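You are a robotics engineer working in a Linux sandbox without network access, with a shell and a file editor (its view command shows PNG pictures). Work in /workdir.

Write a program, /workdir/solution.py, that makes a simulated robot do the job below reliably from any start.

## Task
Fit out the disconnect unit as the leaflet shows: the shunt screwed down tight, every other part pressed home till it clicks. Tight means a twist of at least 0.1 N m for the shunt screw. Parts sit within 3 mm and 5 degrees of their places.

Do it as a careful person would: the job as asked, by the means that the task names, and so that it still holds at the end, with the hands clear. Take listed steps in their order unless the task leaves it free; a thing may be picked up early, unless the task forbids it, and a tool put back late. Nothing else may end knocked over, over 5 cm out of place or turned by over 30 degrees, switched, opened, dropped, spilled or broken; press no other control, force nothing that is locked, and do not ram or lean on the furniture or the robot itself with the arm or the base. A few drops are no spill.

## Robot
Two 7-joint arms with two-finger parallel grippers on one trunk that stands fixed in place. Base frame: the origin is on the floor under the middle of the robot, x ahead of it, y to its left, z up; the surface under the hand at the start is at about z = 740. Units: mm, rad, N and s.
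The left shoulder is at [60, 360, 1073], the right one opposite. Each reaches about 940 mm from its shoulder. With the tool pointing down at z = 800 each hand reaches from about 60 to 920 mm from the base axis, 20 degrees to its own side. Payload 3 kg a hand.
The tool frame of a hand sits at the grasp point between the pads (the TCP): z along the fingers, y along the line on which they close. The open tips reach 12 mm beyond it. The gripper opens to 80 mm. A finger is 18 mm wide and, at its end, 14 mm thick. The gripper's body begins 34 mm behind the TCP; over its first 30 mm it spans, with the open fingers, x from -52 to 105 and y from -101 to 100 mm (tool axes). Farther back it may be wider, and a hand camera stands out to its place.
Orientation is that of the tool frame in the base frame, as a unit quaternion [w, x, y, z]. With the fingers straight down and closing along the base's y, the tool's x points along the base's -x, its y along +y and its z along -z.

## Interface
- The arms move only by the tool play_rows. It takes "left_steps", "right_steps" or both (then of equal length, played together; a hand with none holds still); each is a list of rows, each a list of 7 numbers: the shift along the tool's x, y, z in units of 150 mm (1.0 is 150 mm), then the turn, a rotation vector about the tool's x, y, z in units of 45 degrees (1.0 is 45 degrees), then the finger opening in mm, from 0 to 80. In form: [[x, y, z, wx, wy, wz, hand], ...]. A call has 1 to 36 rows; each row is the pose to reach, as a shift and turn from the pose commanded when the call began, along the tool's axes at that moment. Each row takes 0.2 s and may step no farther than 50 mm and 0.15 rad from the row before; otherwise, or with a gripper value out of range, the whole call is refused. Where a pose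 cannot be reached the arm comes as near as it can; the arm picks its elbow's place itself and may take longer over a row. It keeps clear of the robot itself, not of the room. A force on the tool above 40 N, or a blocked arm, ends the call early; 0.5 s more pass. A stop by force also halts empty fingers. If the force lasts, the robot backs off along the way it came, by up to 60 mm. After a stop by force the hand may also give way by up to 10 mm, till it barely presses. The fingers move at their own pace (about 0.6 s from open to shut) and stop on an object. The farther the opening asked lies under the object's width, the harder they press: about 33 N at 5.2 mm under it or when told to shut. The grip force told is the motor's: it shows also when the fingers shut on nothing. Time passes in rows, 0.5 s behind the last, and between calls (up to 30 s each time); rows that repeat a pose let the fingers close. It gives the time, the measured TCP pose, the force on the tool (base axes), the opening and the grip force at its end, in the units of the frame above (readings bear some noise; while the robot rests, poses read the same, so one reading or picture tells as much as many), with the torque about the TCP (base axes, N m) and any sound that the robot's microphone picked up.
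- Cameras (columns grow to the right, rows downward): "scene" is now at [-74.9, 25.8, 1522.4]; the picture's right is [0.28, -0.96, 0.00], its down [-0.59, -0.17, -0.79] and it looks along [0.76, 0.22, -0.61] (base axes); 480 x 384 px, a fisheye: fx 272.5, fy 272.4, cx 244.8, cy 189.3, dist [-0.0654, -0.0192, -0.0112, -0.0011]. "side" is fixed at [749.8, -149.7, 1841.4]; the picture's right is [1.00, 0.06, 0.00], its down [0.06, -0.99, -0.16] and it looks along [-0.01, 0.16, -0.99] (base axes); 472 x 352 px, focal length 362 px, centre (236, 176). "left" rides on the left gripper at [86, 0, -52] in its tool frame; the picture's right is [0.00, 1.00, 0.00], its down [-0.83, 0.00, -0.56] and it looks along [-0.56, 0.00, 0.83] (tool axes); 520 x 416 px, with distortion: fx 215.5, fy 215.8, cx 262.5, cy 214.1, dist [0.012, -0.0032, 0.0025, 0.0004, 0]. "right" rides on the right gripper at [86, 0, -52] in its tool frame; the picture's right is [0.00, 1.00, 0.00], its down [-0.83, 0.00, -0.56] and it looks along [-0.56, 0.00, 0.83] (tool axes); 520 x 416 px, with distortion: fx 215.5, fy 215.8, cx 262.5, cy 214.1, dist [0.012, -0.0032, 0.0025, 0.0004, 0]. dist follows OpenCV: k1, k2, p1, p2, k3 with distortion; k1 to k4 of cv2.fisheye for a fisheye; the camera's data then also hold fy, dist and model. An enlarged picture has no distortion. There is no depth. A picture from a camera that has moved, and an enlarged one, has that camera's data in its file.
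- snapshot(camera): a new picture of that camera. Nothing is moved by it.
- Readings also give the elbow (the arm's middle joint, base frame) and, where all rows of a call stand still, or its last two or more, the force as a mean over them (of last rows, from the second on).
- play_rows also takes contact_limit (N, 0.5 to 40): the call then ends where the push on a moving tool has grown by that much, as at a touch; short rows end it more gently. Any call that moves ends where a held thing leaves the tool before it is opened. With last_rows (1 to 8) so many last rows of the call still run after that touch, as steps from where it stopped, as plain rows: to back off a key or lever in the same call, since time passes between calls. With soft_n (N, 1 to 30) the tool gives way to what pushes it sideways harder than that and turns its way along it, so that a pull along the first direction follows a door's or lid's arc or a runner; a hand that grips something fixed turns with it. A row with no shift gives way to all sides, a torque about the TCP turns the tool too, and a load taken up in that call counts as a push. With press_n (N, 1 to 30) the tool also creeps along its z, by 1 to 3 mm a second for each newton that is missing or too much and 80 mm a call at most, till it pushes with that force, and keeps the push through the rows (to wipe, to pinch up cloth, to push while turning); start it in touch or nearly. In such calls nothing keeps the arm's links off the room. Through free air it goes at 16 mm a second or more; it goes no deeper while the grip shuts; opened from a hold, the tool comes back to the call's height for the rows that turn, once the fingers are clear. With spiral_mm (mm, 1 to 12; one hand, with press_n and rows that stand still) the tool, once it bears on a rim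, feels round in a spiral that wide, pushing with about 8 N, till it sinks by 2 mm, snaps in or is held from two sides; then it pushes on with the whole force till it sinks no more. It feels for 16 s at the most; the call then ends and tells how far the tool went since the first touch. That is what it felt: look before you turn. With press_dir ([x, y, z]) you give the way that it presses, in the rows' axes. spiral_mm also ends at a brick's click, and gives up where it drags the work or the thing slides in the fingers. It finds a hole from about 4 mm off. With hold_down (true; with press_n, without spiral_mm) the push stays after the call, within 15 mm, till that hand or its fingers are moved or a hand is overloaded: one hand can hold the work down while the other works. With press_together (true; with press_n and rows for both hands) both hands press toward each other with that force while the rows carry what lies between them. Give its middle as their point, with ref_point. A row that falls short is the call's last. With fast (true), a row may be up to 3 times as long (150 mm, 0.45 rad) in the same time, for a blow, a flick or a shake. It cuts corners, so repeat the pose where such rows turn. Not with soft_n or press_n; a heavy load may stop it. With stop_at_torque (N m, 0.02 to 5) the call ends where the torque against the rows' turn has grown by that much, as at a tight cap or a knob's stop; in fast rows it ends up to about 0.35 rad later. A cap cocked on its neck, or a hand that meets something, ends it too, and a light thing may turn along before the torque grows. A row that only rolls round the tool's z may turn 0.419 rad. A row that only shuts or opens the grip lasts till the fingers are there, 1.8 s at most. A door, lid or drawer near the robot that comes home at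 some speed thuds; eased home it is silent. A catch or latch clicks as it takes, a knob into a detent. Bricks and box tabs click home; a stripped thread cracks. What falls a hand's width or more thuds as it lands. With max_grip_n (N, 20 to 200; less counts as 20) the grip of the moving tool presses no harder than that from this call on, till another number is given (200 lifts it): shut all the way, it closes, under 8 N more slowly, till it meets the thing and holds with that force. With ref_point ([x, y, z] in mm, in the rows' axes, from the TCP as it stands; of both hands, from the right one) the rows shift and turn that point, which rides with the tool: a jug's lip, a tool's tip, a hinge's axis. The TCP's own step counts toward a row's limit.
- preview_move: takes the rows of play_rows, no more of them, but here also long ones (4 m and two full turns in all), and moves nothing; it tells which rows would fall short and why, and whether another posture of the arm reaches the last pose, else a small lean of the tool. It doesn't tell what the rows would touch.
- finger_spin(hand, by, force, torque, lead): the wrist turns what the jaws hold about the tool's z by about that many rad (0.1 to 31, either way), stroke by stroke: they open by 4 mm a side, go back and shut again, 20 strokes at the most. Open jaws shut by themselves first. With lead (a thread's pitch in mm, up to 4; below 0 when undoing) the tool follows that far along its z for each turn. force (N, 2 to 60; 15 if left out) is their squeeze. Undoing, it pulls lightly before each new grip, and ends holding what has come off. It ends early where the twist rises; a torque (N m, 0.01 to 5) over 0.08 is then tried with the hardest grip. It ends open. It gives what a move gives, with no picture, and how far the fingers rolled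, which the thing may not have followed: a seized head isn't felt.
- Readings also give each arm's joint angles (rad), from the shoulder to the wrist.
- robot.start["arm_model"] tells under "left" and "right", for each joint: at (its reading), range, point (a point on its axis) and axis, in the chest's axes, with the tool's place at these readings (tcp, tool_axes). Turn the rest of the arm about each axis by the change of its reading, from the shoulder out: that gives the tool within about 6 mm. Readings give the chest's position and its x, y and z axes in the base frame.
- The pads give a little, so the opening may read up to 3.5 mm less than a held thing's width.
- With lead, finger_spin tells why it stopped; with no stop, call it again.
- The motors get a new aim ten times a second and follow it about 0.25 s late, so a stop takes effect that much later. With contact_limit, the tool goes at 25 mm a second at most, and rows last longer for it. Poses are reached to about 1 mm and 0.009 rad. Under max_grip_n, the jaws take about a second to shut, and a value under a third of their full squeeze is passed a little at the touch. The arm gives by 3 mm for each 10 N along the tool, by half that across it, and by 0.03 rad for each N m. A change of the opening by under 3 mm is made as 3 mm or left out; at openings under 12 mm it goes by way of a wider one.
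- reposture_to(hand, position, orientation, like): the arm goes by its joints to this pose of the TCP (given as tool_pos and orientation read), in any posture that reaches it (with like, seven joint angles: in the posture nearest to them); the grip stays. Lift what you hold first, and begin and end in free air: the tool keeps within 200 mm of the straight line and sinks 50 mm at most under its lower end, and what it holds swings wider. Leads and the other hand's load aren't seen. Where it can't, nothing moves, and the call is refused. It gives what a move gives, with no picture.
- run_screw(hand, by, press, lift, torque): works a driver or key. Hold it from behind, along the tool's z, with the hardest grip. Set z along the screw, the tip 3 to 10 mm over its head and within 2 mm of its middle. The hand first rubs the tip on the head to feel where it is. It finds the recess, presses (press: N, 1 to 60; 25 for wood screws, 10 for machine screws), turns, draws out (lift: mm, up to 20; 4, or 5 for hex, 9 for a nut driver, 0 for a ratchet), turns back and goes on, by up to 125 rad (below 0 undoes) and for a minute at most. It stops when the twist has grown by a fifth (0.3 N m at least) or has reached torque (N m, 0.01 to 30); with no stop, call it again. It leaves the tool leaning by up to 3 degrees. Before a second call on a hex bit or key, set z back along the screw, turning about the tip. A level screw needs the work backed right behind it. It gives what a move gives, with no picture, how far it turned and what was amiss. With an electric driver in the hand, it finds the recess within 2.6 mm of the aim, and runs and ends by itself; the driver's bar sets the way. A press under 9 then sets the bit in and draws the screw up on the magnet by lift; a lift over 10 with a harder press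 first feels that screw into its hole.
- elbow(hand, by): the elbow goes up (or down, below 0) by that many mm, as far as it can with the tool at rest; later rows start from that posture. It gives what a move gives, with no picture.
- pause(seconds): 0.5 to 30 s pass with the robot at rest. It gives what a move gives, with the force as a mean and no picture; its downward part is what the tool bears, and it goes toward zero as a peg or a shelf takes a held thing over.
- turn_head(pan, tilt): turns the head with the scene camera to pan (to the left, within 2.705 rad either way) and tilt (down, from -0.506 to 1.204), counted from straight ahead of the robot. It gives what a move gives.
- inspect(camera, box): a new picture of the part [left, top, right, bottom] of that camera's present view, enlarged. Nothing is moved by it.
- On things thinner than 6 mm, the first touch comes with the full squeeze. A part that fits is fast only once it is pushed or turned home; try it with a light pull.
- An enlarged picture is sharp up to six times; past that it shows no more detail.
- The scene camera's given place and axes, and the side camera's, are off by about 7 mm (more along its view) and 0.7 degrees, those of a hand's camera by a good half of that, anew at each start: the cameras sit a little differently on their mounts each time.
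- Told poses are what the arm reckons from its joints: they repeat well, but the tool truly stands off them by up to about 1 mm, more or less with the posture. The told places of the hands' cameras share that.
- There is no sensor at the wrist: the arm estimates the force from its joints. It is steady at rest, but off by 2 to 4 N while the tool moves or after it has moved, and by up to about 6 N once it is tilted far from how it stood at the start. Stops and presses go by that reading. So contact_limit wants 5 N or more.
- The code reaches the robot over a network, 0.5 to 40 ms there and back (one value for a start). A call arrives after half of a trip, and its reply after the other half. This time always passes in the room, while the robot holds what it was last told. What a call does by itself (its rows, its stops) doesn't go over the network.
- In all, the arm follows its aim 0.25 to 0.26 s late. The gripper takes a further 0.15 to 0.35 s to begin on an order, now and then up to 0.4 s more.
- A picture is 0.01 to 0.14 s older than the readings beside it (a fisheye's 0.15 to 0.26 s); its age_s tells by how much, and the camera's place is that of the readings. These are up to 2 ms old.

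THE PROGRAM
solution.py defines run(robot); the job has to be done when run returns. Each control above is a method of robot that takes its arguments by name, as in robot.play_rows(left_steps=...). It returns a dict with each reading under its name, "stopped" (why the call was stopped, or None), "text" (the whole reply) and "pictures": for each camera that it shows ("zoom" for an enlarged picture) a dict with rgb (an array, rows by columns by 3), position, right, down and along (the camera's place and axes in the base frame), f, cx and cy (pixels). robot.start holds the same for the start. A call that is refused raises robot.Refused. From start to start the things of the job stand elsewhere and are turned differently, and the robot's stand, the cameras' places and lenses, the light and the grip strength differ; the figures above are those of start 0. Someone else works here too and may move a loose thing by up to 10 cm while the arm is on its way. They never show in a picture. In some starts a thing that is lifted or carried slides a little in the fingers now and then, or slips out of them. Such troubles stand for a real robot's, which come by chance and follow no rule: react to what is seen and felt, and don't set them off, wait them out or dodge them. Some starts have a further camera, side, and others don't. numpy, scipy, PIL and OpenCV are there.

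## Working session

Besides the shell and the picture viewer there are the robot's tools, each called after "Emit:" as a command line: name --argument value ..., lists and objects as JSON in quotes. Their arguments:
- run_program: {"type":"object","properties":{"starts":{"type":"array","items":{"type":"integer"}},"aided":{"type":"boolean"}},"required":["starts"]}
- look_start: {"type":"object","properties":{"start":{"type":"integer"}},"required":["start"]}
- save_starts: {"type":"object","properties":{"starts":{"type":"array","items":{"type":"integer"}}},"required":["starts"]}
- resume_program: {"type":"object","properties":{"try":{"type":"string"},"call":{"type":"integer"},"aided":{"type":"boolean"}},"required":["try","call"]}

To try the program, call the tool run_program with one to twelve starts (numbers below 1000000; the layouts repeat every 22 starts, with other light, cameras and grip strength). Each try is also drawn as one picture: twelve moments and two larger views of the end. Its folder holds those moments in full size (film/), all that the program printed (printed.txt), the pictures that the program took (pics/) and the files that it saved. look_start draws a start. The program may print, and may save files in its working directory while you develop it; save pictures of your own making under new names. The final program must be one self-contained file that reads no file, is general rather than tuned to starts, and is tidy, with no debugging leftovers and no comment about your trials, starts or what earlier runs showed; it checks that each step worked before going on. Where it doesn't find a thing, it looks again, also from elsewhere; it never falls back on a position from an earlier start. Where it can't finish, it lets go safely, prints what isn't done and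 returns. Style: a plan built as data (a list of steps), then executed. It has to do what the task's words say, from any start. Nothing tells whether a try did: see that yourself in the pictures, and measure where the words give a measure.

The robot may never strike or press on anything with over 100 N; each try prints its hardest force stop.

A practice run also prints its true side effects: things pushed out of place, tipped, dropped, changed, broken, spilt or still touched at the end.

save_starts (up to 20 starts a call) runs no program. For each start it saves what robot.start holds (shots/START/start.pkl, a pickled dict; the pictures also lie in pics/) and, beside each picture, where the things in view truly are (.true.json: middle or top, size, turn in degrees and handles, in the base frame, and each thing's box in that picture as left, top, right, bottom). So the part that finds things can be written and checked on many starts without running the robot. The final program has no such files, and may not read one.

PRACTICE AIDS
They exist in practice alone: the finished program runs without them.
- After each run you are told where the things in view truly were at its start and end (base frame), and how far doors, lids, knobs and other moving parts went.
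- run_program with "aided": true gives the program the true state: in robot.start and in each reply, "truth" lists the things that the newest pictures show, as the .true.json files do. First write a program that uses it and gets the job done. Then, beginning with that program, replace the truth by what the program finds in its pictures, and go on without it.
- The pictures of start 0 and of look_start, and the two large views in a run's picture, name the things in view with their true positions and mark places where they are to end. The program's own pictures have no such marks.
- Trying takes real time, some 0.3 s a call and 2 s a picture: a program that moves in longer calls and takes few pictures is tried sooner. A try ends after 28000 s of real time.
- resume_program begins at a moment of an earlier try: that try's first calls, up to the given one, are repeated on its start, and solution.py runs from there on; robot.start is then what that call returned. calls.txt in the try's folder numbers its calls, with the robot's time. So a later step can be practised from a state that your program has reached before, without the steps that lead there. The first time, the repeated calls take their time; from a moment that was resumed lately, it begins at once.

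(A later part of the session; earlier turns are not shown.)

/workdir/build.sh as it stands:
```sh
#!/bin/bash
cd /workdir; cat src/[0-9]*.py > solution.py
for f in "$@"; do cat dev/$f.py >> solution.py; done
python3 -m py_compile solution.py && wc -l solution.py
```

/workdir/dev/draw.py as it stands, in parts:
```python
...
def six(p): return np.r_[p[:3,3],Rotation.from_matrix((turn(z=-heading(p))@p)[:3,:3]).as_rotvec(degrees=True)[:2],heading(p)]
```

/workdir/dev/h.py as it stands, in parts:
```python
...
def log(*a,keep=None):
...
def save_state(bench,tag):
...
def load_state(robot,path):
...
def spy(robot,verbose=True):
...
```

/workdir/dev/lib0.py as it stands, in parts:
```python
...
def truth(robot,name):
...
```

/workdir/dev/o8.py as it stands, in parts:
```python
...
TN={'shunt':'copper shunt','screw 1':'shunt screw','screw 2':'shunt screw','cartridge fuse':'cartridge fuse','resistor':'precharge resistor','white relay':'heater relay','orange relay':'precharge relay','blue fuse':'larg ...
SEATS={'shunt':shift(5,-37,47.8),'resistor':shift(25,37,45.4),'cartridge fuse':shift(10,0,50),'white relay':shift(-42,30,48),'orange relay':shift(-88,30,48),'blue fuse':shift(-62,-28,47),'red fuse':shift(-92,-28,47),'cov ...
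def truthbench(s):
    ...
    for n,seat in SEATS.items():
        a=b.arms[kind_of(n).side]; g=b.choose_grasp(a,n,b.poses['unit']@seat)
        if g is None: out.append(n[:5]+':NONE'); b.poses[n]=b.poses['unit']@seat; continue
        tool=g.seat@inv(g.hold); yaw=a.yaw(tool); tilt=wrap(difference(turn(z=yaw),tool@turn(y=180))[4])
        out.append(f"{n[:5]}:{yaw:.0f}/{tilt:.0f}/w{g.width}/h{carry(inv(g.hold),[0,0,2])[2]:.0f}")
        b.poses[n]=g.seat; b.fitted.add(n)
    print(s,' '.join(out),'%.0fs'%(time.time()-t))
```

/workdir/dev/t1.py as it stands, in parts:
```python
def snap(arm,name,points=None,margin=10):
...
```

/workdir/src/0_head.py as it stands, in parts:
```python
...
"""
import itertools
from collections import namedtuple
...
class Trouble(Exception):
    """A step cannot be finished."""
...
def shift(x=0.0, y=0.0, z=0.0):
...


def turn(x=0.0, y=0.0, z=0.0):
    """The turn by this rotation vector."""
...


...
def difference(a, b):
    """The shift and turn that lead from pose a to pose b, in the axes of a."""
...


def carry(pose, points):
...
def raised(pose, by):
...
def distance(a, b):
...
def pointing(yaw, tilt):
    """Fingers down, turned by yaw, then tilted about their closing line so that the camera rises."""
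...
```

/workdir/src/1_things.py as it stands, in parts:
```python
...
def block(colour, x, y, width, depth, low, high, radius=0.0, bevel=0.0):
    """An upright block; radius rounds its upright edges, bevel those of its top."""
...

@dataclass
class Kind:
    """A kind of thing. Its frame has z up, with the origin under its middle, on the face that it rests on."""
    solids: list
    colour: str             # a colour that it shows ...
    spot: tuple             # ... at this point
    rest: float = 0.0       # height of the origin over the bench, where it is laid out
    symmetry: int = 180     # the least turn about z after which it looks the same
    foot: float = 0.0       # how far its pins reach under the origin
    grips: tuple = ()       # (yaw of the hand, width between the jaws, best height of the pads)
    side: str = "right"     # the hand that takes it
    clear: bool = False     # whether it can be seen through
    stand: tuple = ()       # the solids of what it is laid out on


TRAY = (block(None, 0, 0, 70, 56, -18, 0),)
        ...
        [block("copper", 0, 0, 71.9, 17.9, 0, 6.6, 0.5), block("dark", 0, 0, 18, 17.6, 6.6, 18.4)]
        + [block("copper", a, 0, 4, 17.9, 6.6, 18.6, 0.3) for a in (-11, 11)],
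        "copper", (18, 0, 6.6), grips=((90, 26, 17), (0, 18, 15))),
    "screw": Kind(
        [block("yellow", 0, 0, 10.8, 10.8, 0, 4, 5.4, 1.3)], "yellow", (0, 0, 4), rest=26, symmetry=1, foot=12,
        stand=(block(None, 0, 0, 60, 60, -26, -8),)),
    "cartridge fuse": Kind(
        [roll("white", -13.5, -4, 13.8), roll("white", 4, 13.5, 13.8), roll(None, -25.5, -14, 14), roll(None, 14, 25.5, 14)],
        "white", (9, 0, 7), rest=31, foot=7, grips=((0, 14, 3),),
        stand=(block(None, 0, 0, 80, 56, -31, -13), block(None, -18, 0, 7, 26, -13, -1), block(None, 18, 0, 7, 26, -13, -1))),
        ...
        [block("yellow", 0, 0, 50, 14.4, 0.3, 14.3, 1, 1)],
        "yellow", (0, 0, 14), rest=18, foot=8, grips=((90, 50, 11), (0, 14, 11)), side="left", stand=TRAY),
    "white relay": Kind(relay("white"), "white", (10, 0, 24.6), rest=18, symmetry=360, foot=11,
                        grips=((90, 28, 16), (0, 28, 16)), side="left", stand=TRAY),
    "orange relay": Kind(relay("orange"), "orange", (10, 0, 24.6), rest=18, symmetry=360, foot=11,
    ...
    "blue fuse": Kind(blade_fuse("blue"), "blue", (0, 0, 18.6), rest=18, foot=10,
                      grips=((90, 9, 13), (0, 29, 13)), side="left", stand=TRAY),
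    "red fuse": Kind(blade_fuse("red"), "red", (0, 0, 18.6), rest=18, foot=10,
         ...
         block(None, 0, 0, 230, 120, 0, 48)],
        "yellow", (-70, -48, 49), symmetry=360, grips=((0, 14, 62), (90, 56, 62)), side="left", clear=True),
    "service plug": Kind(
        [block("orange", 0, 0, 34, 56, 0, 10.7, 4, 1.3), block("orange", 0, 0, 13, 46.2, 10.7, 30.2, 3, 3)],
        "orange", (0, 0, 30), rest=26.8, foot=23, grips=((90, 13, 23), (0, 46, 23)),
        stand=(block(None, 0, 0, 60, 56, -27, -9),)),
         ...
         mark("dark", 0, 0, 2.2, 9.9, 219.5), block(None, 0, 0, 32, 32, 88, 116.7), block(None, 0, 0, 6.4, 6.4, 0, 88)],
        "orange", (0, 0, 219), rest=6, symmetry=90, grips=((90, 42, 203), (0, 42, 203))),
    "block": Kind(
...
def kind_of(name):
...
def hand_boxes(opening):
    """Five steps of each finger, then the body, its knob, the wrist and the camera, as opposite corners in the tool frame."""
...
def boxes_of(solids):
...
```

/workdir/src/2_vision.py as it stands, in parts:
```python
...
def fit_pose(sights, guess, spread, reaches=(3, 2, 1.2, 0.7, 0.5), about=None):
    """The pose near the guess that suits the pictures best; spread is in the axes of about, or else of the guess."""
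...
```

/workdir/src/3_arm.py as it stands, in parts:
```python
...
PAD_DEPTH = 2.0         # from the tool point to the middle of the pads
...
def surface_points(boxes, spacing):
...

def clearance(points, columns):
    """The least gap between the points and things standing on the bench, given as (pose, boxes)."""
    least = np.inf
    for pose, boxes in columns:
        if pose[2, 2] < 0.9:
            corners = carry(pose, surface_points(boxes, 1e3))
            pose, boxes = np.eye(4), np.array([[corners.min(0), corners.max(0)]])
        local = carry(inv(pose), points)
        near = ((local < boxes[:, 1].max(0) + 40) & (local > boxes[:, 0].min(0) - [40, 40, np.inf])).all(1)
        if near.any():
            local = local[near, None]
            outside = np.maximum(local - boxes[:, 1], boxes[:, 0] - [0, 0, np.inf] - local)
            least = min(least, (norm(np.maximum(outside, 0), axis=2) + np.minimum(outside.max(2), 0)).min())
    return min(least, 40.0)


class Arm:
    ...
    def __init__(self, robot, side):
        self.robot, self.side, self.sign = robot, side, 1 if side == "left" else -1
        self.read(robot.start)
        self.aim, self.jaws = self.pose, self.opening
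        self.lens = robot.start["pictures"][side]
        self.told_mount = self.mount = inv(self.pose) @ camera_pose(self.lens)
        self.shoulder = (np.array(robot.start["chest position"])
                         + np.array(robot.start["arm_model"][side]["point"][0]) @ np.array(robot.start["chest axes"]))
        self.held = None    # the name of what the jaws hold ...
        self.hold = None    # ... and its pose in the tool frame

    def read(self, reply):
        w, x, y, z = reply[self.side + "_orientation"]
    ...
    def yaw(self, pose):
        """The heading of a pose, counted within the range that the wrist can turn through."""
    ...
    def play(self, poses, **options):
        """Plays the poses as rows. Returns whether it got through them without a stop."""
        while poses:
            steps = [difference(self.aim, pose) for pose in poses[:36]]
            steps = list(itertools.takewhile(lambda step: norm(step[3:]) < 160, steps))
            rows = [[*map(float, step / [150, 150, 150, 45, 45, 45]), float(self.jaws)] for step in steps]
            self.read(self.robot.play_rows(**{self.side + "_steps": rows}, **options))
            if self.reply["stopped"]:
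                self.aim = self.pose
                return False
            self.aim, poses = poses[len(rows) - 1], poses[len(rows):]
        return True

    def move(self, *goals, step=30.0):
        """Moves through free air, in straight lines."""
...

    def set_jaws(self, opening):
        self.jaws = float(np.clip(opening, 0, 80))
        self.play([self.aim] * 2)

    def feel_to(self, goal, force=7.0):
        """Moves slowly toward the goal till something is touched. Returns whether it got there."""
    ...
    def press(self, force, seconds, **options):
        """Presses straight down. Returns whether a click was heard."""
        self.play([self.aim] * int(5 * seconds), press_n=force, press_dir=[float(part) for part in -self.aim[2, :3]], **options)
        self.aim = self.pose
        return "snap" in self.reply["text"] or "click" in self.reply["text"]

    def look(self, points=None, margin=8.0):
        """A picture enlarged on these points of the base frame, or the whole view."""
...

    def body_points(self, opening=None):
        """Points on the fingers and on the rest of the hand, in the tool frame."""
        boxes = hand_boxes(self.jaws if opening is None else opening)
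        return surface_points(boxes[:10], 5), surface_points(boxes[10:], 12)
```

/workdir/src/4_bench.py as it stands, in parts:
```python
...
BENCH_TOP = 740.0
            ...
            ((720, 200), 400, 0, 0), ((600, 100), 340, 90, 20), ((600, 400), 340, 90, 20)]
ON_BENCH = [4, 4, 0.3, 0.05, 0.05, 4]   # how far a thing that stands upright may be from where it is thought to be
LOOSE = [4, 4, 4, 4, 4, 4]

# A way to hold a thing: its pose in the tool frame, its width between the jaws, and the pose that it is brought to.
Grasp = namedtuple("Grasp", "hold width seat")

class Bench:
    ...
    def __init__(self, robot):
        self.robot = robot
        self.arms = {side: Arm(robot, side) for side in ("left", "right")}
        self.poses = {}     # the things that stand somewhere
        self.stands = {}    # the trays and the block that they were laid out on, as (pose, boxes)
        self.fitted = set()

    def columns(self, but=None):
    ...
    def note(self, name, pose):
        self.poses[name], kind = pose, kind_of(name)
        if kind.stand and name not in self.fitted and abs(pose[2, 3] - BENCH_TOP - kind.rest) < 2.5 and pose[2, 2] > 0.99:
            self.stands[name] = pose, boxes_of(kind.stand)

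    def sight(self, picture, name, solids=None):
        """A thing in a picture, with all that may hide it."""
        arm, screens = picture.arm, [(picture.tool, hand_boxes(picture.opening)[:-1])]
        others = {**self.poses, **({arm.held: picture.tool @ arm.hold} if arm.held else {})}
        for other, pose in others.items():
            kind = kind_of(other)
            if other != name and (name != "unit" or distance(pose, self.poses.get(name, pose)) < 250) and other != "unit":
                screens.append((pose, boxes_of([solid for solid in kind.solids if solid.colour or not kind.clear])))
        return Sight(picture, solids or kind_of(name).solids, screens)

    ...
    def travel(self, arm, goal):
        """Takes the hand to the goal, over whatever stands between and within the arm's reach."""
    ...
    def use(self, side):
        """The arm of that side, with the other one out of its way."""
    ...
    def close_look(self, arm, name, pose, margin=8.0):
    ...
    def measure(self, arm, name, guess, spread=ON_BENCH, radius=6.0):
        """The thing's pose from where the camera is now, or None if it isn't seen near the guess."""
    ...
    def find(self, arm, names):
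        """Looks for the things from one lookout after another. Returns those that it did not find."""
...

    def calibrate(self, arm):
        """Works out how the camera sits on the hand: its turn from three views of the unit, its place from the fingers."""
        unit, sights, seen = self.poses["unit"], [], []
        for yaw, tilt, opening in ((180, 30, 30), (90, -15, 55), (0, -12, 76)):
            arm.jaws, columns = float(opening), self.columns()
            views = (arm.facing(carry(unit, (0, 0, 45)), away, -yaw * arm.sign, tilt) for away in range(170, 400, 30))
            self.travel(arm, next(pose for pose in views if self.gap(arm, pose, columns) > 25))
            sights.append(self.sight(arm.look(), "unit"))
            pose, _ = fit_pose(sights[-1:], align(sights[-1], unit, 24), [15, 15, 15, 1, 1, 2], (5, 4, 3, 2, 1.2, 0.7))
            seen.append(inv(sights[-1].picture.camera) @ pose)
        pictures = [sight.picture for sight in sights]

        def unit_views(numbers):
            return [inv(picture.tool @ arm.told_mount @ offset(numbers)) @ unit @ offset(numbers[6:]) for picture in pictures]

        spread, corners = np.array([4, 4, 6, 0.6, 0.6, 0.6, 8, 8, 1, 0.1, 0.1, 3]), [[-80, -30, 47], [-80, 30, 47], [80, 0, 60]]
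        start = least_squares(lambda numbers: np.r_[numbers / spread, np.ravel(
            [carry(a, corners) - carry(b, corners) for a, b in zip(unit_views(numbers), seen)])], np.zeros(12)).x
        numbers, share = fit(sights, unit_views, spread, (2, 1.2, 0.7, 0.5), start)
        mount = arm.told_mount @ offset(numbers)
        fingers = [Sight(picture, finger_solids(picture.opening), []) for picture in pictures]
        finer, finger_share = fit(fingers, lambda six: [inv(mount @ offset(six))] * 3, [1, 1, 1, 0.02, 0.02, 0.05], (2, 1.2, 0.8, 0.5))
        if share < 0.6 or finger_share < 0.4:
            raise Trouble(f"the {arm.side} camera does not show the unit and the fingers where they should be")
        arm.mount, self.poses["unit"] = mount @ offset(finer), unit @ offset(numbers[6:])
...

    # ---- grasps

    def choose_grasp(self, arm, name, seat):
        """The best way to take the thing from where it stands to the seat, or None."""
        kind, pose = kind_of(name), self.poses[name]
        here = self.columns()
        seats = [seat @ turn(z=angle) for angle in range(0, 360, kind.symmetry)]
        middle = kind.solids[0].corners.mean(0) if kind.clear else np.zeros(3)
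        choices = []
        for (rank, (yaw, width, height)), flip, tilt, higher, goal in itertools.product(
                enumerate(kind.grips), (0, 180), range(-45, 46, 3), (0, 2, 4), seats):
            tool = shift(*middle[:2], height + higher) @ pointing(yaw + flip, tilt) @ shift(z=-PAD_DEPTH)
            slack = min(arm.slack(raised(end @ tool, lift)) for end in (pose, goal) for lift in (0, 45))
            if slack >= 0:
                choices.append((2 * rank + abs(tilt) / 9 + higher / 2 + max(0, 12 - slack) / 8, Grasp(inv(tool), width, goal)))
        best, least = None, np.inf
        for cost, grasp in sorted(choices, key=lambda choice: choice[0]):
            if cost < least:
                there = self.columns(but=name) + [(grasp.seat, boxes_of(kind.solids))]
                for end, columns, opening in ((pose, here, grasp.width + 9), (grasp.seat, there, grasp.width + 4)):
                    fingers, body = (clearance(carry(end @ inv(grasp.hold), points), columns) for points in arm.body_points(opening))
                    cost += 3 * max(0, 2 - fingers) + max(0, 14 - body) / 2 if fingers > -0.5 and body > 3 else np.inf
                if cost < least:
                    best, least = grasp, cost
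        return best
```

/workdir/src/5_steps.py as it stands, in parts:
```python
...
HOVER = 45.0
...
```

```bash
cd /workdir
grep -h -o "heard.*" runs/011_start2/trace.txt | sort | uniq -c; grep -h -o "stopped in row.*" runs/01[1-4]_start2/trace.txt | cut -c1-260| sort | uniq -c | head -3
python3 - <<'E'
s=open('/workdir/src/4_bench.py').read()
i=s.index('    # ---- grasps')
s=s[:i]+'''    # ---- grasps

    def awkwardness(self, arm, tool, opening, columns):
        """How badly a pose of the hand suits the arm's reach and the room among the columns; infinite if not at all."""
        slack = min(arm.slack(tool), arm.slack(raised(tool, HOVER)))
        if slack < 0:
            return np.inf
        fingers, body = (clearance(carry(tool, points), columns) for points in hand_points(opening))
        if fingers < -0.5 or body < 3:
            return np.inf
        return max(0, 12 - slack) / 8 + 3 * max(0, 2 - fingers) + max(0, 14 - body) / 2 + abs(arm.yaw(tool) + 120 * arm.sign) / 900

    def choose_grasp(self, arm, name, seat, pose=None):
        """The best way to take the thing from where it stands to the seat, or None."""
        kind, pose = kind_of(name), self.poses[name] if pose is None else pose
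        others, boxes = self.columns(but=name), boxes_of(kind.solids)
        turns = [turn(z=angle) for angle in range(0, 360, max(kind.symmetry, 15))]
        choices = [(2 * rank + abs(tilt) / 9 + higher / 2, grip.width,
                    shift(*grip.point) @ shift(z=higher) @ pointing(grip.yaw + flip, tilt) @ shift(z=-PAD_DEPTH))
                   for rank, grip in enumerate(kind.grips) for flip in (0, 180)[:1 + (kind.symmetry > 180)]
                   for tilt in range(-45, 46, 3) for higher in (0, 2, 4)]
        best, least = None, np.inf
        for cost, width, tool in sorted(choices, key=lambda choice: choice[0]):
            ends = []
            for end, opening in ((pose, width + TAKE_GAP), (seat, width + LEAVE_GAP)):
                if cost < least:
                    costs = [self.awkwardness(arm, end @ turned @ tool, opening, others + [(end, boxes)]) for turned in turns]
                    cost += min(costs)
                    ends.append(turns[np.argmin(costs)])
            if cost < least:
                best, least = Grasp(inv(ends[0] @ tool), width, seat @ ends[1] @ inv(ends[0])), cost
        return best

'''
s=s.replace('''LOOSE = [4, 4, 4, 4, 4, 4]
''','''HOVER = 45.0                            # how high over a thing the hand stops to look at it
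TAKE_GAP, LEAVE_GAP = 9.0, 4.0          # how much wider than a thing the jaws are when they come and go
''')
open('/workdir/src/4_bench.py','w').write(s)

s=open('/workdir/src/3_arm.py').read()
i=s.index('\n    def body_points')
s=s[:i]+'\n'
s=s.replace('''def clearance(''','''@functools.cache
def hand_points(opening):
    """Points on the fingers and on the rest of the hand, in the tool frame."""
    boxes = hand_boxes(opening)
    return surface_points(boxes[:10], 5), surface_points(boxes[10:], 12)


def clearance(''')
open('/workdir/src/3_arm.py','w').write(s)
s=open('/workdir/src/0_head.py').read()
s=s.replace('import itertools','import functools\nimport itertools')
open('/workdir/src/0_head.py','w').write(s)

import re
s=open('/workdir/src/1_things.py').read()
s=s.replace('''@dataclass
class Kind:''','''# Where the jaws may take a thing: the hand's yaw, the width between the jaws, and the middle of the pads.
Grip = namedtuple("Grip", "yaw width point")


def grips(height, along_x=None, along_y=None, x=0.0):
    """The grips that close along a thing's x and y, given its widths there; the narrower one comes first."""
    both = [Grip(yaw, width, (x, 0, height)) for yaw, width in ((90, along_x), (0, along_y)) if width]
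    return tuple(sorted(both, key=lambda grip: grip.width))


@dataclass
class Kind:''')
s=s.replace("grips: tuple = ()       # (yaw of the hand, width between the jaws, best height of the pads)","grips: tuple = ()       # the better ones first")
s=s.replace("grips=((90, 26, 17), (0, 18, 15))","grips=grips(17, along_x=26) + grips(15, along_y=18)")
s=s.replace("grips=((0, 14, 3),)","grips=grips(3, along_y=14)")
s=s.replace("grips=((90, 50, 11), (0, 14, 11))","grips=grips(11, along_x=50) + grips(11, along_y=14)")
s=s.replace("grips=((90, 28, 16), (0, 28, 16))","grips=grips(16, 28, 28)")
s=s.replace("grips=((90, 9, 13), (0, 29, 13))","grips=grips(13, 9, 29)")
s=s.replace("grips=((0, 14, 62), (90, 56, 62))","grips=grips(62, 56, 14, x=-4.3)")
s=s.replace("grips=((90, 13, 23), (0, 46, 23))","grips=grips(23, 13, 46)")
s=s.replace("grips=((90, 42, 203), (0, 42, 203))","grips=grips(203, along_y=42)")
s=s.replace('''[block("yellow", 0, 0, 10.8, 10.8, 0, 4, 5.4, 1.3)], "yellow", (0, 0, 4), rest=26, symmetry=1, foot=12,
''','''[block("yellow", 0, 0, 10.8, 10.8, 0, 4, 5.4, 1.3)],
        "yellow", (0, 0, 4), rest=26, symmetry=1, foot=12, grips=grips(4.5, along_y=11),
''')
s=s.replace('''+ [block("copper", a, 0, 4, 17.9, 6.6, 18.6, 0.3) for a in (-11, 11)],''','''+ [block("copper", a, 0, 4, 17.9, 6.6, 18.6, 0.3) for a in (-11, 11)],''')
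open('/workdir/src/1_things.py','w').write(s)
E
cd dev; python3 - <<'E'
s=open('o8.py').read()
s=s.replace("SEATS={'shunt':shift(5,-37,47.8),","SEATS={'shunt':shift(5,-37,47.8),'screw 1':shift(31,-37,59.8),'screw 2':shift(-21,-37,59.8),")
s=s.replace("""        a=b.arms[kind_of(n).side]; g=""","""        a=b.arms[kind_of(n).side]
        if n=='resistor':
            g=b.choose_grasp(a,n,b.poses['unit']@shift(-63,-28,47)); out.append('rest:'+('NONE' if g is None else 'w%d'%g.width))
            b.poses[n]=b.poses['unit']@shift(-63,-28,47); a=b.arms['right']
        g=""")
open('o8.py','w').write(s)
E
(python3 o8.py 0 11 > /tmp/a.txt & python3 o8.py 11 22 > /tmp/b.txt; wait); cat /tmp/a.txt /tmp/b.txt
```

```text
      2 heard: snap
      2 stopped in row 2 (right hand): the force on the tool changed by as much as was asked; the commanded pose now lies on the row's line, as far along as the tool got
      1 stopped in row 4 (left hand): the force on the tool changed by as much as was asked; the commanded pose now lies on the row's line, as far along as the tool got
      1 stopped in row 5 (left hand): the force on the tool changed by as much as was asked; the commanded pose now lies on the row's line, as far along as the tool got
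0 shunt:180/0/w26/h17 screw:90/0/w11/h6 screw:90/3/w11/h6 rest:w14 resis:90/-9/w14/h15 cartr:90/0/w14/h5 white:-180/18/w28/h18 orang:-180/9/w28/h20 blue :-180/0/w9/h13 red f:-180/0/w9/h13 cover:-180/15/w56/h62 servi:180/0/w13/h23 8s
1 shunt:180/9/w26/h19 screw:90/0/w11/h6 screw:90/3/w11/h6 rest:w14 resis:90/-9/w14/h15 cartr:NONE white:-180/18/w28/h18 orang:-180/9/w28/h20 blue :-180/0/w9/h13 red f:-180/0/w9/h13 cover:-180/15/w56/h62 servi:180/0/w13/h23 8s
2 shunt:180/24/w26/h21 screw:90/0/w11/h6 screw:90/3/w11/h6 rest:w14 resis:90/-9/w14/h15 cartr:90/0/w14/h5 white:-180/18/w28/h18 orang:-180/9/w28/h20 blue :-180/0/w9/h13 red f:-180/0/w9/h13 cover:-90/-18/w14/h62 servi:180/0/w13/h23 8s
3 shunt:NONE screw:90/0/w11/h6 screw:90/9/w11/h7 rest:w14 resis:90/-9/w14/h15 cartr:90/0/w14/h5 white:-180/18/w28/h18 orang:-180/9/w28/h20 blue :-180/0/w9/h13 red f:-180/0/w9/h13 cover:-180/18/w56/h62 servi:180/0/w13/h23 8s
4 shunt:NONE screw:90/0/w11/h6 screw:90/9/w11/h7 rest:w14 resis:90/-9/w14/h15 cartr:90/0/w14/h5 white:-180/18/w28/h18 orang:-180/9/w28/h20 blue :-180/0/w9/h13 red f:-180/0/w9/h13 cover:-180/15/w56/h62 servi:180/0/w13/h23 8s
5 shunt:180/0/w26/h17 screw:90/0/w11/h6 screw:90/3/w11/h6 rest:w14 resis:90/-9/w14/h15 cartr:90/0/w14/h5 white:-180/18/w28/h18 orang:-180/9/w28/h20 blue :-180/0/w9/h13 red f:-180/0/w9/h13 cover:-90/-18/w14/h62 servi:180/0/w13/h23 7s
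6 shunt:180/9/w26/h19 screw:90/0/w11/h6 screw:90/3/w11/h6 rest:w14 resis:90/-9/w14/h15 cartr:90/0/w14/h5 white:0/-15/w28/h16 orang:0/-9/w28/h20 blue :-180/0/w9/h13 red f:-180/0/w9/h13 cover:-90/-18/w14/h62 servi:180/0/w13/h23 7s
7 shunt:180/30/w26/h21 screw:90/0/w11/h6 screw:90/3/w11/h6 rest:w14 resis:90/-9/w14/h15 cartr:90/0/w14/h5 white:-180/18/w28/h18 orang:-180/9/w28/h20 blue :-180/0/w9/h13 red f:-180/0/w9/h13 cover:-90/-18/w14/h62 servi:180/0/w13/h23 8s
8 shunt:NONE screw:90/0/w11/h6 screw:90/3/w11/h6 rest:w14 resis:90/-9/w14/h15 cartr:90/0/w14/h5 white:-180/18/w28/h18 orang:-180/9/w28/h20 blue :-180/0/w9/h13 red f:-180/0/w9/h13 cover:-180/15/w56/h62 servi:180/0/w13/h23 7s
9 shunt:NONE screw:90/0/w11/h6 screw:90/3/w11/h6 rest:w14 resis:90/-9/w14/h15 cartr:90/0/w14/h5 white:-180/18/w28/h18 orang:-180/9/w28/h20 blue :-180/0/w9/h13 red f:-180/0/w9/h13 cover:-180/18/w56/h62 servi:180/0/w13/h23 8s
missing driver
10 shunt:180/0/w26/h17 screw:90/0/w11/h6 screw:90/3/w11/h6 rest:w14 resis:90/-9/w14/h15 cartr:90/0/w14/h5 white:-180/18/w28/h18 orang:-180/9/w28/h20 blue :-180/0/w9/h13 red f:-180/0/w9/h13 cover:-90/-18/w14/h62 servi:180/0/w13/h23 8s
missing driver
11 shunt:180/3/w26/h19 screw:90/0/w11/h6 screw:90/3/w11/h6 rest:w14 resis:90/-9/w14/h15 cartr:90/0/w14/h5 white:-180/18/w28/h18 orang:-180/9/w28/h20 blue :-180/0/w9/h13 red f:-180/0/w9/h13 cover:-90/-18/w14/h62 servi:180/0/w13/h23 8s
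12 shunt:NONE screw:90/0/w11/h6 screw:90/3/w11/h6 rest:w14 resis:90/-9/w14/h15 cartr:90/0/w14/h5 white:-180/18/w28/h18 orang:-180/9/w28/h20 blue :-180/0/w9/h13 red f:-180/0/w9/h13 cover:-90/-18/w14/h62 servi:180/0/w13/h23 8s
13 shunt:180/33/w26/h21 screw:90/0/w11/h6 screw:90/3/w11/h6 rest:w14 resis:90/-9/w14/h15 cartr:90/0/w14/h5 white:-180/18/w28/h18 orang:-180/9/w28/h20 blue :-180/0/w9/h13 red f:-180/0/w9/h13 cover:-180/15/w56/h62 servi:180/0/w13/h23 8s
missing driver
14 shunt:0/-12/w26/h19 screw:90/0/w11/h6 screw:90/3/w11/h6 rest:w14 resis:90/-9/w14/h15 cartr:90/0/w14/h5 white:-180/18/w28/h18 orang:-180/9/w28/h20 blue :-180/0/w9/h13 red f:-180/0/w9/h13 cover:-180/15/w56/h62 servi:180/0/w13/h23 7s
15 shunt:90/-6/w18/h19 screw:90/-9/w11/h6 screw:90/-6/w11/h6 rest:w14 resis:90/-9/w14/h15 cartr:90/0/w14/h5 white:-180/18/w28/h18 orang:-180/9/w28/h20 blue :-180/0/w9/h13 red f:-180/0/w9/h13 cover:NONE servi:180/-3/w13/h23 9s
16 shunt:180/0/w26/h17 screw:90/0/w11/h6 screw:90/3/w11/h6 rest:w14 resis:90/-9/w14/h15 cartr:90/0/w14/h5 white:-180/18/w28/h18 orang:-180/9/w28/h20 blue :-180/0/w9/h13 red f:-180/0/w9/h13 cover:-180/21/w56/h62 servi:180/0/w13/h23 8s
17 shunt:NONE screw:90/0/w11/h6 screw:90/3/w11/h6 rest:w14 resis:90/-9/w14/h15 cartr:90/0/w14/h5 white:-180/18/w28/h18 orang:-180/9/w28/h20 blue :-180/0/w9/h13 red f:-180/0/w9/h13 cover:-90/-18/w14/h62 servi:180/0/w13/h23 7s
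18 shunt:180/27/w26/h21 screw:90/0/w11/h6 screw:90/3/w11/h6 rest:w14 resis:90/-9/w14/h15 cartr:90/0/w14/h5 white:-180/18/w28/h18 orang:-180/9/w28/h20 blue :-180/0/w9/h13 red f:-180/0/w9/h13 cover:-180/15/w56/h62 servi:180/0/w13/h23 7s
19 shunt:90/6/w18/h15 screw:90/0/w11/h6 screw:90/3/w11/h6 rest:w14 resis:90/-9/w14/h15 cartr:90/0/w14/h5 white:-180/15/w28/h18 orang:-180/9/w28/h20 blue :-180/0/w9/h13 red f:-180/0/w9/h13 cover:0/-21/w56/h62 servi:180/0/w13/h23 8s
20 shunt:NONE screw:90/0/w11/h6 screw:90/3/w11/h6 rest:w14 resis:90/-9/w14/h15 cartr:90/0/w14/h5 white:0/-18/w28/h18 orang:0/-9/w28/h20 blue :-180/0/w9/h13 red f:-180/0/w9/h13 cover:-180/21/w56/h62 servi:180/0/w13/h23 7s
missing driver
21 shunt:90/6/w18/h17 screw:90/0/w11/h6 screw:90/3/w11/h6 rest:w14 resis:90/-9/w14/h15 cartr:90/0/w14/h5 white:-180/18/w28/h18 orang:-180/9/w28/h20 blue :-180/0/w9/h13 red f:-180/0/w9/h13 cover:-90/-18/w14/h62 servi:180/0/w13/h23 7s
```

```bash
cd /workdir && python3 - <<'E'
s=open('/workdir/src/1_things.py').read()
s=s.replace("grips=grips(17, along_x=26) + grips(15, along_y=18)","""grips=grips(17, along_x=26) + grips(15, along_y=18)
        + tuple(Grip(yaw, 32, (0, 0, 17)) for yaw in (55, 125, 40, 140, 70, 110))""")
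open('/workdir/src/1_things.py','w').write(s)
E
cd dev; cat > o12.py <<'E'
from o8 import *
def why(s,n,prior=()):
    b=truthbench(s); a=b.arms[kind_of(n).side]; k=kind_of(n); U=b.poses['unit']
    for m in prior: b.poses[m]=U@SEATS[m]; b.fitted.add(m)
    print(n,six(b.poses[n]))
    for g in k.grips:
      for flip in (0,180):
        for tilt in range(-45,46,9):
            tool=shift(*g.point)@shift(z=2)@pointing(g.yaw+flip,tilt)@shift(z=-PAD_DEPTH); o=[]
            for end,op in ((b.poses[n],9),(U@SEATS[n],4)):
                t=end@tool; cols=b.columns(but=n)+[(end,boxes_of(k.solids))]
                o.append([round(x,1) for x in (a.slack(t),a.slack(raised(t,45)),*(clearance(carry(t,p),cols) for p in hand_points(g.width+op)))])
            if min(o[0][:2])>-15 and o[0][3]>-5: print(g.yaw+flip,tilt,*[np.array(x) for x in o])
for s in (3,4,8,9,12,17,20):
    b=truthbench(s); a=b.arms['right']; g=b.choose_grasp(a,'shunt',b.poses['unit']@SEATS['shunt'])
    if g is None: print(s,'NONE'); continue
    print(s,g.width,six(b.poses['shunt']@inv(g.hold)),six(g.seat@inv(g.hold))[5])
why(1,'cartridge fuse',('shunt','resistor')); why(15,'cover',[m for m in SEATS if m not in('cover','service plug')])
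E
python3 o12.py
```

```text
3 32 [ 901.29 -275.39  762.83    0.    156.     29.  ] 49.999999999999986
4 32 [ 886.14 -226.48  762.73   -0.   -150.    149.  ] 160.0
8 NONE
9 32 [ 884.9  -267.23  762.49   -0.   -138.    145.  ] 145.0
12 NONE
17 NONE
20 32 [ 852.6  -298.67  762.93    0.   -165.    141.  ] 145.0
cartridge fuse [ 653. -181.  771.    0.    0.  -70.]
0 -36 [23.8 23.8  4.6 -1. ] [-42.9 -39.1  -0.8 -13.6]
0 -27 [28.9 28.9  3.6 -2.4] [-25.8 -22.7  -0.8  -2.5]
0 -18 [34.5 34.5  3.4 -3.5] [-14.4 -14.4   0.2   8.8]
0 -9 [40.4 40.4  4.3 -2.9] [-10.2 -10.2   0.2  21.9]
0 0 [46.4 46.4  4.6 -3.3] [-5.8 -5.8  0.5 16.8]
0 9 [52.5 52.5  4.3 -2.9] [-1.3 -1.3  0.1  7.2]
0 18 [58.3 58.3  3.4 -0.2] [ 3.3  3.3  0.2 -2.1]
0 27 [63.7 63.7  3.6 -0.1] [ 7.8  7.8  0.1 -4.7]
0 36 [68.6 68.6  4.6  4.1] [ 12.   12.    0.1 -11.9]
0 45 [72.9 72.9  4.6 -1.4] [ 15.8  15.8   0.2 -12.3]
180 -27 [150.3 156.7   3.6  -0.1] [ 45.   50.3   0.1 -11.7]
180 -18 [157.5 163.3   3.4  -0.2] [38.4 42.7  0.2 -8. ]
180 -9 [162.5 168.1   4.3  -2.9] [29.4 33.   0.1  2.4]
180 0 [165.4 170.9   4.6  -3.3] [18.3 21.3  0.5 15.7]
180 9 [165.9 171.6   4.3  -2.9] [ 5.1  7.9  0.2 21.9]
180 18 [164.2 170.4   3.4  -3.5] [-9.7 -6.8  0.2 19.7]
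180 27 [160.2 167.1   3.6  -2.4] [-25.8 -22.7  -0.8  15.5]
180 36 [154.  161.8   4.6  -1. ] [-42.9 -39.1  -0.8   5.6]
180 45 [145.8 154.8   4.6  -2.6] [-60.4 -55.8  -1.7  -0.6]
cover [946. 270. 740.   0.   0. -57.]
90 -45 [-14.8  -6.6   3.6   7.1] [68.4 76.2  2.4  7.1]
270 45 [-14.8  -6.6   3.6   5.2] [68.4 76.2  2.4  5.2]
```

```bash
cd /workdir && python3 - <<'E'
s=open('/workdir/src/1_things.py').read()
s=s.replace("grips=grips(62, 56, 14, x=-4.3)","""grips=grips(62, 56, 14, x=-4.3)
        + tuple(Grip(yaw, 57, (-4.3, 0, 62)) for yaw in (78, 102, 66, 114))""")
s=s.replace("    clear: bool = False ","    rolls: tuple = (0,)     # turns about its x after which it looks the same\n    clear: bool = False ")
s=s.replace("grips=grips(3, along_y=14),","grips=grips(3, along_y=14), rolls=(0, -8, 8, -16, 16),")
open('/workdir/src/1_things.py','w').write(s)
s=open('/workdir/src/4_bench.py').read()
s=s.replace("turns = [turn(z=angle) for angle in range(0, 360, max(kind.symmetry, 15))]","turns = [turn(z=angle) @ turn(x=roll) for angle in range(0, 360, max(kind.symmetry, 15)) for roll in kind.rolls]")
s=s.replace("range(-45, 46, 3)","range(-57, 58, 3)")
s=s.replace("""        if slack < 0:
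            return np.inf
        fingers,""","""        if slack < -8:
            return np.inf
        fingers,""")
s=s.replace("return max(0, 12 - slack) / 8 + 3 * max(0, 2 - fingers) + max(0, 14 - body) / 2 + abs(arm.yaw(tool) + 120 * arm.sign) / 900",
"""return (max(0, 12 - slack) / 8 + max(0, -slack) + 3 * max(0, 2 - fingers) + max(0, 14 - body) / 2
                + 20 * abs(tool[2, 1]) + abs(arm.yaw(tool) + 120 * arm.sign) / 900)""")
open('/workdir/src/4_bench.py','w').write(s)
E
cd dev; cat > o12.py <<'E'
from o8 import *
def why(s,n,prior=(),yaws=range(0,360,10)):
    b=truthbench(s); a=b.arms[kind_of(n).side]; k=kind_of(n); U=b.poses['unit']
    print(s,n,six(b.poses[n])[[0,1,5]],'block',six(b.poses['block'])[[0,1,5]],'plug',six(b.poses['service plug'])[:2],'cart',six(b.poses['cartridge fuse'])[:2])
    for yaw in yaws:
        best=None
        for tilt in range(-57,58,3):
          for h in (17,21):
            tool=shift(z=h)@pointing(yaw,tilt)@shift(z=-PAD_DEPTH); end=b.poses[n]
            t=end@tool; cols=b.columns(but=n)
            if min(a.slack(t),a.slack(raised(t,45)))<-8: continue
            c=clearance(carry(t,hand_points(40)[1]),cols)
            if best is None or c>best[0]: best=(round(c,1),tilt,h)
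        if best and best[0]>-8: print('  ',yaw,best)
for s in (8,12,17): why(s,'shunt')
for s,n in ((1,'cartridge fuse'),(15,'cover')):
    b=truthbench(s); a=b.arms[kind_of(n).side]; g=b.choose_grasp(a,n,b.poses['unit']@SEATS[n])
    if g is None: print(s,'NONE'); continue
    print(s,g.width,six(b.poses[n]@inv(g.hold)),six(g.seat@inv(g.hold)),a.slack(b.poses[n]@inv(g.hold)))
E
python3 o12.py
```

```text
8 shunt [ 869. -256.  -60.] block [ 846. -372. -106.] plug [ 606. -385.] cart [ 658. -257.]
   10 (np.float64(-2.1), -15, 17)
   20 (np.float64(-1.2), -24, 21)
   30 (np.float64(-4.8), -30, 21)
   180 (np.float64(23.1), 30, 21)
   190 (np.float64(13.5), 33, 21)
   200 (np.float64(5.0), 39, 21)
   210 (np.float64(-1.8), 42, 21)
   220 (np.float64(-5.2), 45, 21)
12 shunt [ 897. -273.  -70.] block [ 854. -410. -114.] plug [ 655. -361.] cart [ 625. -226.]
   30 (np.float64(1.1), -27, 21)
   40 (np.float64(-4.8), -30, 21)
   100 (np.float64(-1.4), -18, 21)
   110 (np.float64(-7.6), -30, 21)
   200 (np.float64(16.3), 39, 21)
   210 (np.float64(11.8), 42, 21)
   220 (np.float64(0.9), 48, 17)
   230 (np.float64(-6.8), 54, 21)
   280 (np.float64(-1.4), 18, 21)
17 shunt [ 895. -136. -105.] block [ 898. -388. -104.] plug [ 626. -419.] cart [ 689. -296.]
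   130 (np.float64(-7.8), -27, 21)
   140 (np.float64(-5.3), -30, 17)
   150 (np.float64(-6.0), -33, 21)
   270 (np.float64(-3.4), 33, 21)
   280 (np.float64(-0.0), 30, 21)
   290 (np.float64(3.6), 27, 21)
   300 (np.float64(3.1), 27, 21)
   310 (np.float64(1.1), 27, 21)
   320 (np.float64(-5.3), 30, 17)
1 14 [ 652.08 -181.33  777.93   -0.    179.56  110.  ] [769.5 -60.  797.   -0.  180.   90. ] 191.1616120484348
15 57 [ 942.41  273.41  807.55    0.   -141.   -171.  ] [ 768.35  -45.19  837.55   -0.   -141.    156.  ] -4.475988263917202
```

```bash
cd /workdir && python3 - <<'E'
s=open('/workdir/src/1_things.py').read()
s=s.replace("""
        + tuple(Grip(yaw, 32, (0, 0, 17)) for yaw in (55, 125, 40, 140, 70, 110))""","""
        + tuple(Grip(yaw, 32, (0, 0, 18)) for yaw in (55, 125, 40, 140, 70, 110, 25, 155))""")
s=s.replace("    clear: bool = False ","    rests: tuple = ()       # its poses on the unit at which it can be put aside\n    clear: bool = False ")
s=s.replace("""grips(11, along_y=14), side="left", stand=TRAY)""","""grips(11, along_y=14), side="left",
        rests=(shift(-63, -28, 46.7),), stand=TRAY)""")
open('/workdir/src/1_things.py','w').write(s)

s=open('/workdir/src/4_bench.py').read()
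s=s.replace("ON_BENCH = [4, 4, 0.3, 0.05, 0.05, 4] ","ON_BENCH = [4, 4, 0.6, 0.2, 0.2, 4]   ")
i=s.index('    def choose_grasp')
s=s[:i]+'''    def best_turn(self, arm, name, place, tool, opening):
        """Of the poses that look like this place of a thing, the best for a tool pose in its frame: (awkwardness, pose)."""
        kind = kind_of(name)
        columns = self.columns(but=name) + [(place, boxes_of(kind.solids))]
        alike = [place @ turn(z=angle) @ turn(x=roll) for angle in range(0, 360, max(kind.symmetry, 15)) for roll in kind.rolls]
        return min(((self.awkwardness(arm, pose @ tool, opening, columns), pose) for pose in alike), key=lambda pair: pair[0])

    def choose_grasp(self, arm, name, pose, seat=None):
        """The best way to take a thing at this pose, and on to the seat if one is given; None if there is none."""
        kind = kind_of(name)
        choices = [(min(2 * rank, 5) + abs(tilt) / 9 + higher / 2, grip.width,
                    shift(*grip.point) @ shift(z=higher) @ pointing(grip.yaw + flip, tilt) @ shift(z=-PAD_DEPTH))
                   for rank, grip in enumerate(kind.grips) for flip in (0, 180)[:1 + (kind.symmetry > 180)]
                   for tilt in range(-57, 58, 3) for higher in (0, 2, 4)]
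        best, least = None, np.inf
        for cost, width, tool in sorted(choices, key=lambda choice: choice[0]):
            if cost < least:
                more, here = self.best_turn(arm, name, pose, tool, width + TAKE_GAP)
                cost += more
                if cost < least and seat is not None:
                    cost += self.best_turn(arm, name, seat, tool, width + LEAVE_GAP)[0]
                if cost < least:
                    best, least = Grasp(inv(here @ tool) @ pose, width), cost
        return best

    def free_places(self, arm, name):
        """Places on the bench, on this arm's side, where the thing would stand clear of all else."""
        kind, columns = kind_of(name), self.columns(but=name)[1:]
        points = surface_points(boxes_of(kind.solids), 15)
        places = (shift(x, y * arm.sign, BENCH_TOP + kind.foot) @ turn(z=yaw)
                  for y in (280, 360, 440, 200, 520) for x in (740, 680, 800) for yaw in (90, 0, 45, 135))
        return (place for place in places if clearance(carry(place, points), columns) > 25)

'''
s=s.replace('''# A way to hold a thing: its pose in the tool frame, its width between the jaws, and the pose that it is brought to.
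Grasp = namedtuple("Grasp", "hold width seat")''','''# A way to hold a thing: its pose in the tool frame, and its width between the jaws.
Grasp = namedtuple("Grasp", "hold width")''')
s=s.replace('''    def calibrate(self, arm):''','''    def locate(self, name):
        """Where the thing is; both hands look for it if that isn't known."""
        for side in sorted(self.arms, key=lambda side: side != kind_of(name).side):
            if name not in self.poses:
                self.find(self.use(side), [name])
        if name not in self.poses:
            raise Trouble(f"the {name} is not to be found")
        return self.poses[name]

    def calibrate(self, arm):''')
open('/workdir/src/4_bench.py','w').write(s)

s=open('/workdir/src/3_arm.py').read()
s=s.replace('''        self.hold = None    # ... and its pose in the tool frame
''','''        self.hold = None    # ... and its pose in the tool frame
        self.clicks = 0     # how many have been heard
''')
s=s.replace('''            self.read(self.robot.play_rows(**{self.side + "_steps": rows}, **options))
''','''            self.read(self.robot.play_rows(**{self.side + "_steps": rows}, **options))
            self.clicks += len(re.findall("snap|click", str(self.reply.get("heard"))))
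''')
s=s.replace('''        """Presses straight down. Returns whether a click was heard."""''','''        """Presses straight down."""''')
s=s.replace('''        return "snap" in self.reply["text"] or "click" in self.reply["text"]
''','')
s=s.replace('''    def set_jaws(''','''    def settle(self, goal):
        """Moves to the goal and makes up for what the joints lag behind."""
        self.move(goal, step=12)
        for _ in range(3):
            miss = carry(goal, self.hold[:3, 3]) - carry(self.pose, self.hold[:3, 3])
            if norm(miss[:2]) > 0.35:
                self.play([shift(*0.7 * miss[:2]) @ self.aim])

    def set_jaws(''')
open('/workdir/src/3_arm.py','w').write(s)
s=open('/workdir/src/0_head.py').read()
s=s.replace('import itertools','import itertools\nimport re')
open('/workdir/src/0_head.py','w').write(s)
E
cat > src/5_steps.py <<'E'
# ---------------------------------------------------------------- picking and placing

IN_JAWS = [2, 0.3, 2, 0.4, 4, 0.4]      # how far a thing may have moved between the pads, in the tool's axes


def lose(bench, arm):
    name, arm.held = arm.held, None
    raise Trouble(f"the {name} is not between the jaws")


def look_in_hand(bench, arm):
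    """Sees how the held thing sits between the jaws now."""
    name, guess, pads = arm.held, arm.pose @ arm.hold, arm.pose @ shift(z=PAD_DEPTH)
    if arm.opening < 4:
        lose(bench, arm)
    sight = bench.sight(bench.close_look(arm, name, guess, 14), name)
    pose, share = fit_pose([sight], guess, IN_JAWS, about=pads)
    log("in hand", name, difference(pads, pose @ inv(guess) @ pads), round(share, 2), keep=(sight, pose))  # DEV
    arm.hold = inv(arm.pose) @ pose


def plan_grasp(bench, name, seat):
    """An arm and a grasp that take the thing to the seat, or else to where it can be put aside and taken anew."""
    pose, kind = bench.locate(name), kind_of(name)
    arms = sorted(bench.arms.values(), key=lambda arm: arm.side != kind.side)
    for goal in (seat, *(bench.poses["unit"] @ rest for rest in kind.rests), None):
        for arm in arms:
            grasp = bench.choose_grasp(arm, name, pose, goal)
            if grasp:
                return arm, grasp
    raise Trouble(f"no hand can get at the {name}")


def pick(bench, name, seat):
    """Takes the thing in a way that suits the seat, and lifts it. Returns the arm."""
    for _ in range(6):
        arm, grasp = plan_grasp(bench, name, seat)
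        bench.use(arm.side)
        pose, arm.jaws = bench.poses[name], min(grasp.width + TAKE_GAP, 80.0)
        bench.travel(arm, raised(pose @ inv(grasp.hold), HOVER))
        seen = bench.measure(arm, name, pose)
        if seen is None:
            bench.forget(name)
            continue
        bench.note(name, seen)
        log("seen", name, difference(pose, seen), "tool", six(seen @ inv(grasp.hold)), grasp.width)  # DEV
        if distance(pose, seen) > 6 or norm(difference(pose, seen)[3:]) > 5:
            continue
        tool = seen @ inv(grasp.hold)
        arm.move(raised(tool, 25))
        if not arm.feel_to(tool, 10):
            arm.move(raised(arm.aim, HOVER))
            continue
        arm.held, arm.hold = name, inv(arm.pose) @ bench.poses.pop(name)
        arm.set_jaws(0)
        arm.move(raised(tool, kind_of(name).sunk + 3), step=6)
        arm.move(raised(arm.aim, 30))
        return arm
    raise Trouble(f"the {name} could not be picked up")


def measure_unit(bench, arm):
    """The unit's pose as this arm reckons it in its present posture."""
    sight = bench.sight(arm.look(), "unit")
    pose, share = fit_pose([sight], bench.poses["unit"], [1.5, 1.5, 0.7, 0.05, 0.05, 0.3], (2, 1.2, 0.7, 0.5))
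    log("unit", difference(bench.poses["unit"], pose), round(share, 2), keep=(sight, pose))  # DEV
    return pose


def place_for(bench, arm, place):
    """The pose like this place to which the arm can best bring what it holds, or None."""
    awkwardness, pose = bench.best_turn(arm, arm.held, place, inv(arm.hold), arm.opening + LEAVE_GAP)
    return pose if awkwardness < np.inf else None


def bring(bench, arm, seat):
    """Brings the held thing to just over a seat on the unit. Returns the seat as this arm reckons it."""
    clear = kind_of(arm.held).foot + kind_of(arm.held).skirt
    bench.travel(arm, raised(seat @ inv(arm.hold), clear + 25))
    look_in_hand(bench, arm)
    seat = measure_unit(bench, arm) @ inv(bench.poses["unit"]) @ seat
    arm.settle(raised(seat @ inv(arm.hold), clear + 4))
    return seat


def lower(arm, seat, force=7.0):
    """Lowers the held thing till it touches. Returns how high over the seat it is then."""
    arm.feel_to(raised(arm.aim, -height_over(arm, seat) - 3), force)
    log("lowered", (arm.pose @ arm.hold - seat)[:3, 3], arm.force)  # DEV
    return height_over(arm, seat)


def height_over(arm, seat):
    return (arm.pose @ arm.hold - seat)[2, 3]


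def let_go(bench, arm, pose):
    name, arm.held = arm.held, None
    arm.set_jaws(arm.opening + LEAVE_GAP + 1)
    bench.note(name, pose)
    arm.move(raised(arm.aim, 20), step=10)
    arm.move(raised(arm.aim, HOVER - 20))


def put_aside(bench, arm):
    """Sets the held thing down where it can be taken in another way."""
    name, kind = arm.held, kind_of(arm.held)
    rests = [bench.poses["unit"] @ rest for rest in kind.rests]
    for place in rests or bench.free_places(arm, name):
        place = place_for(bench, arm, place)
        if place is not None:
            if rests:
                place = bring(bench, arm, place)
            else:
                bench.travel(arm, raised(place @ inv(arm.hold), 15))
            lower(arm, place)
            return let_go(bench, arm, place)
    raise Trouble(f"there is no place to put the {name} down")


def fetch(bench, name, seat):
    """Gets the thing to just over its seat on the unit. Returns the arm and the seat as it reckons it."""
    for _ in range(4):
        arm = bench.holder(name) or pick(bench, name, bench.poses["unit"] @ seat)
        look_in_hand(bench, arm)
        place = place_for(bench, arm, bench.poses["unit"] @ seat)
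        if place is not None:
            return arm, bring(bench, arm, place)
        put_aside(bench, arm)
    raise Trouble(f"no way to hold the {name} suits its place")


def lay_in(bench, name, seat):
    """Lowers a thing into a seat where it lies loose."""
    arm, place = fetch(bench, name, seat)
    if lower(arm, place) > 1.0:
        arm.press(8, 1)
    log("laid", name, (arm.pose @ arm.hold - place)[:3, 3])  # DEV
    let_go(bench, arm, place)


def press_home(bench, name, seat):
    """Presses a thing into its seat till it clicks."""
    arm, place = fetch(bench, name, seat)
    arm.clicks = 0
    lower(arm, place)
    for force in (12, 28):
        arm.press(force, 3)
        log("pressed", name, force, (arm.pose @ arm.hold - place)[:3, 3], arm.force, arm.clicks)  # DEV
    look_in_hand(bench, arm)
    log("then", name, difference(place, arm.pose @ arm.hold))  # DEV
    let_go(bench, arm, place)


E
python3 - <<'E'
s=open('/workdir/src/4_bench.py').read()
s=s.replace('''    def sight(self''','''    def forget(self, name):
        self.poses.pop(name, None)

    def holder(self, name):
        return next((arm for arm in self.arms.values() if arm.held == name), None)

    def sight(self''')
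s=s.replace("if kind.stand and name not in self.fitted and abs","if kind.stand and abs").replace("        self.fitted = set()\n","")
open('/workdir/src/4_bench.py','w').write(s)
s=open('/workdir/src/1_things.py').read()
s=s.replace("    grips: tuple = () ","    sunk: float = 14.0      # how far it has to rise to come clear of what it is laid out on\n    skirt: float = 0.0      # how far it comes down round what it covers\n    grips: tuple = () ")
s=s.replace('side="left", clear=True','side="left", skirt=46, clear=True').replace("rest=26.8, foot=23,","rest=26.8, foot=23, sunk=25,").replace("rest=6, symmetry=90,","rest=6, symmetry=90, sunk=66,")
open('/workdir/src/1_things.py','w').write(s)
E
cat > dev/t3.py <<'E'
def run(robot):
    robot=spy(robot,False); b=load_state(robot,'/workdir/runs/014_start2/state_shunt.pkl')
    for a in b.arms.values(): a.clicks=0
    for n,x in (('screw 1',31),('screw 2',-21)):
        lay_in(b,n,shift(x,-37,59.8)); snap(b.arms['right'],n[-1],carry(b.poses[n],[[0,0,-10],[0,0,4]]))
    save_state(b,'screws')
    print(truth(robot.snapshot(camera='right'),'shunt'))
E
./build.sh draw h snap t3; grep STATE runs/014_start2/trace.txt
```

```text
1120 solution.py
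STATE ready call 44 t 61.9
STATE shunt call 67 t 91.9
STATE lifted call 76 t 104.7
STATE inline call 93 t 131.1
STATE overscrew call 97 t 135.1
STATE withscrew call 99 t 228.3
```

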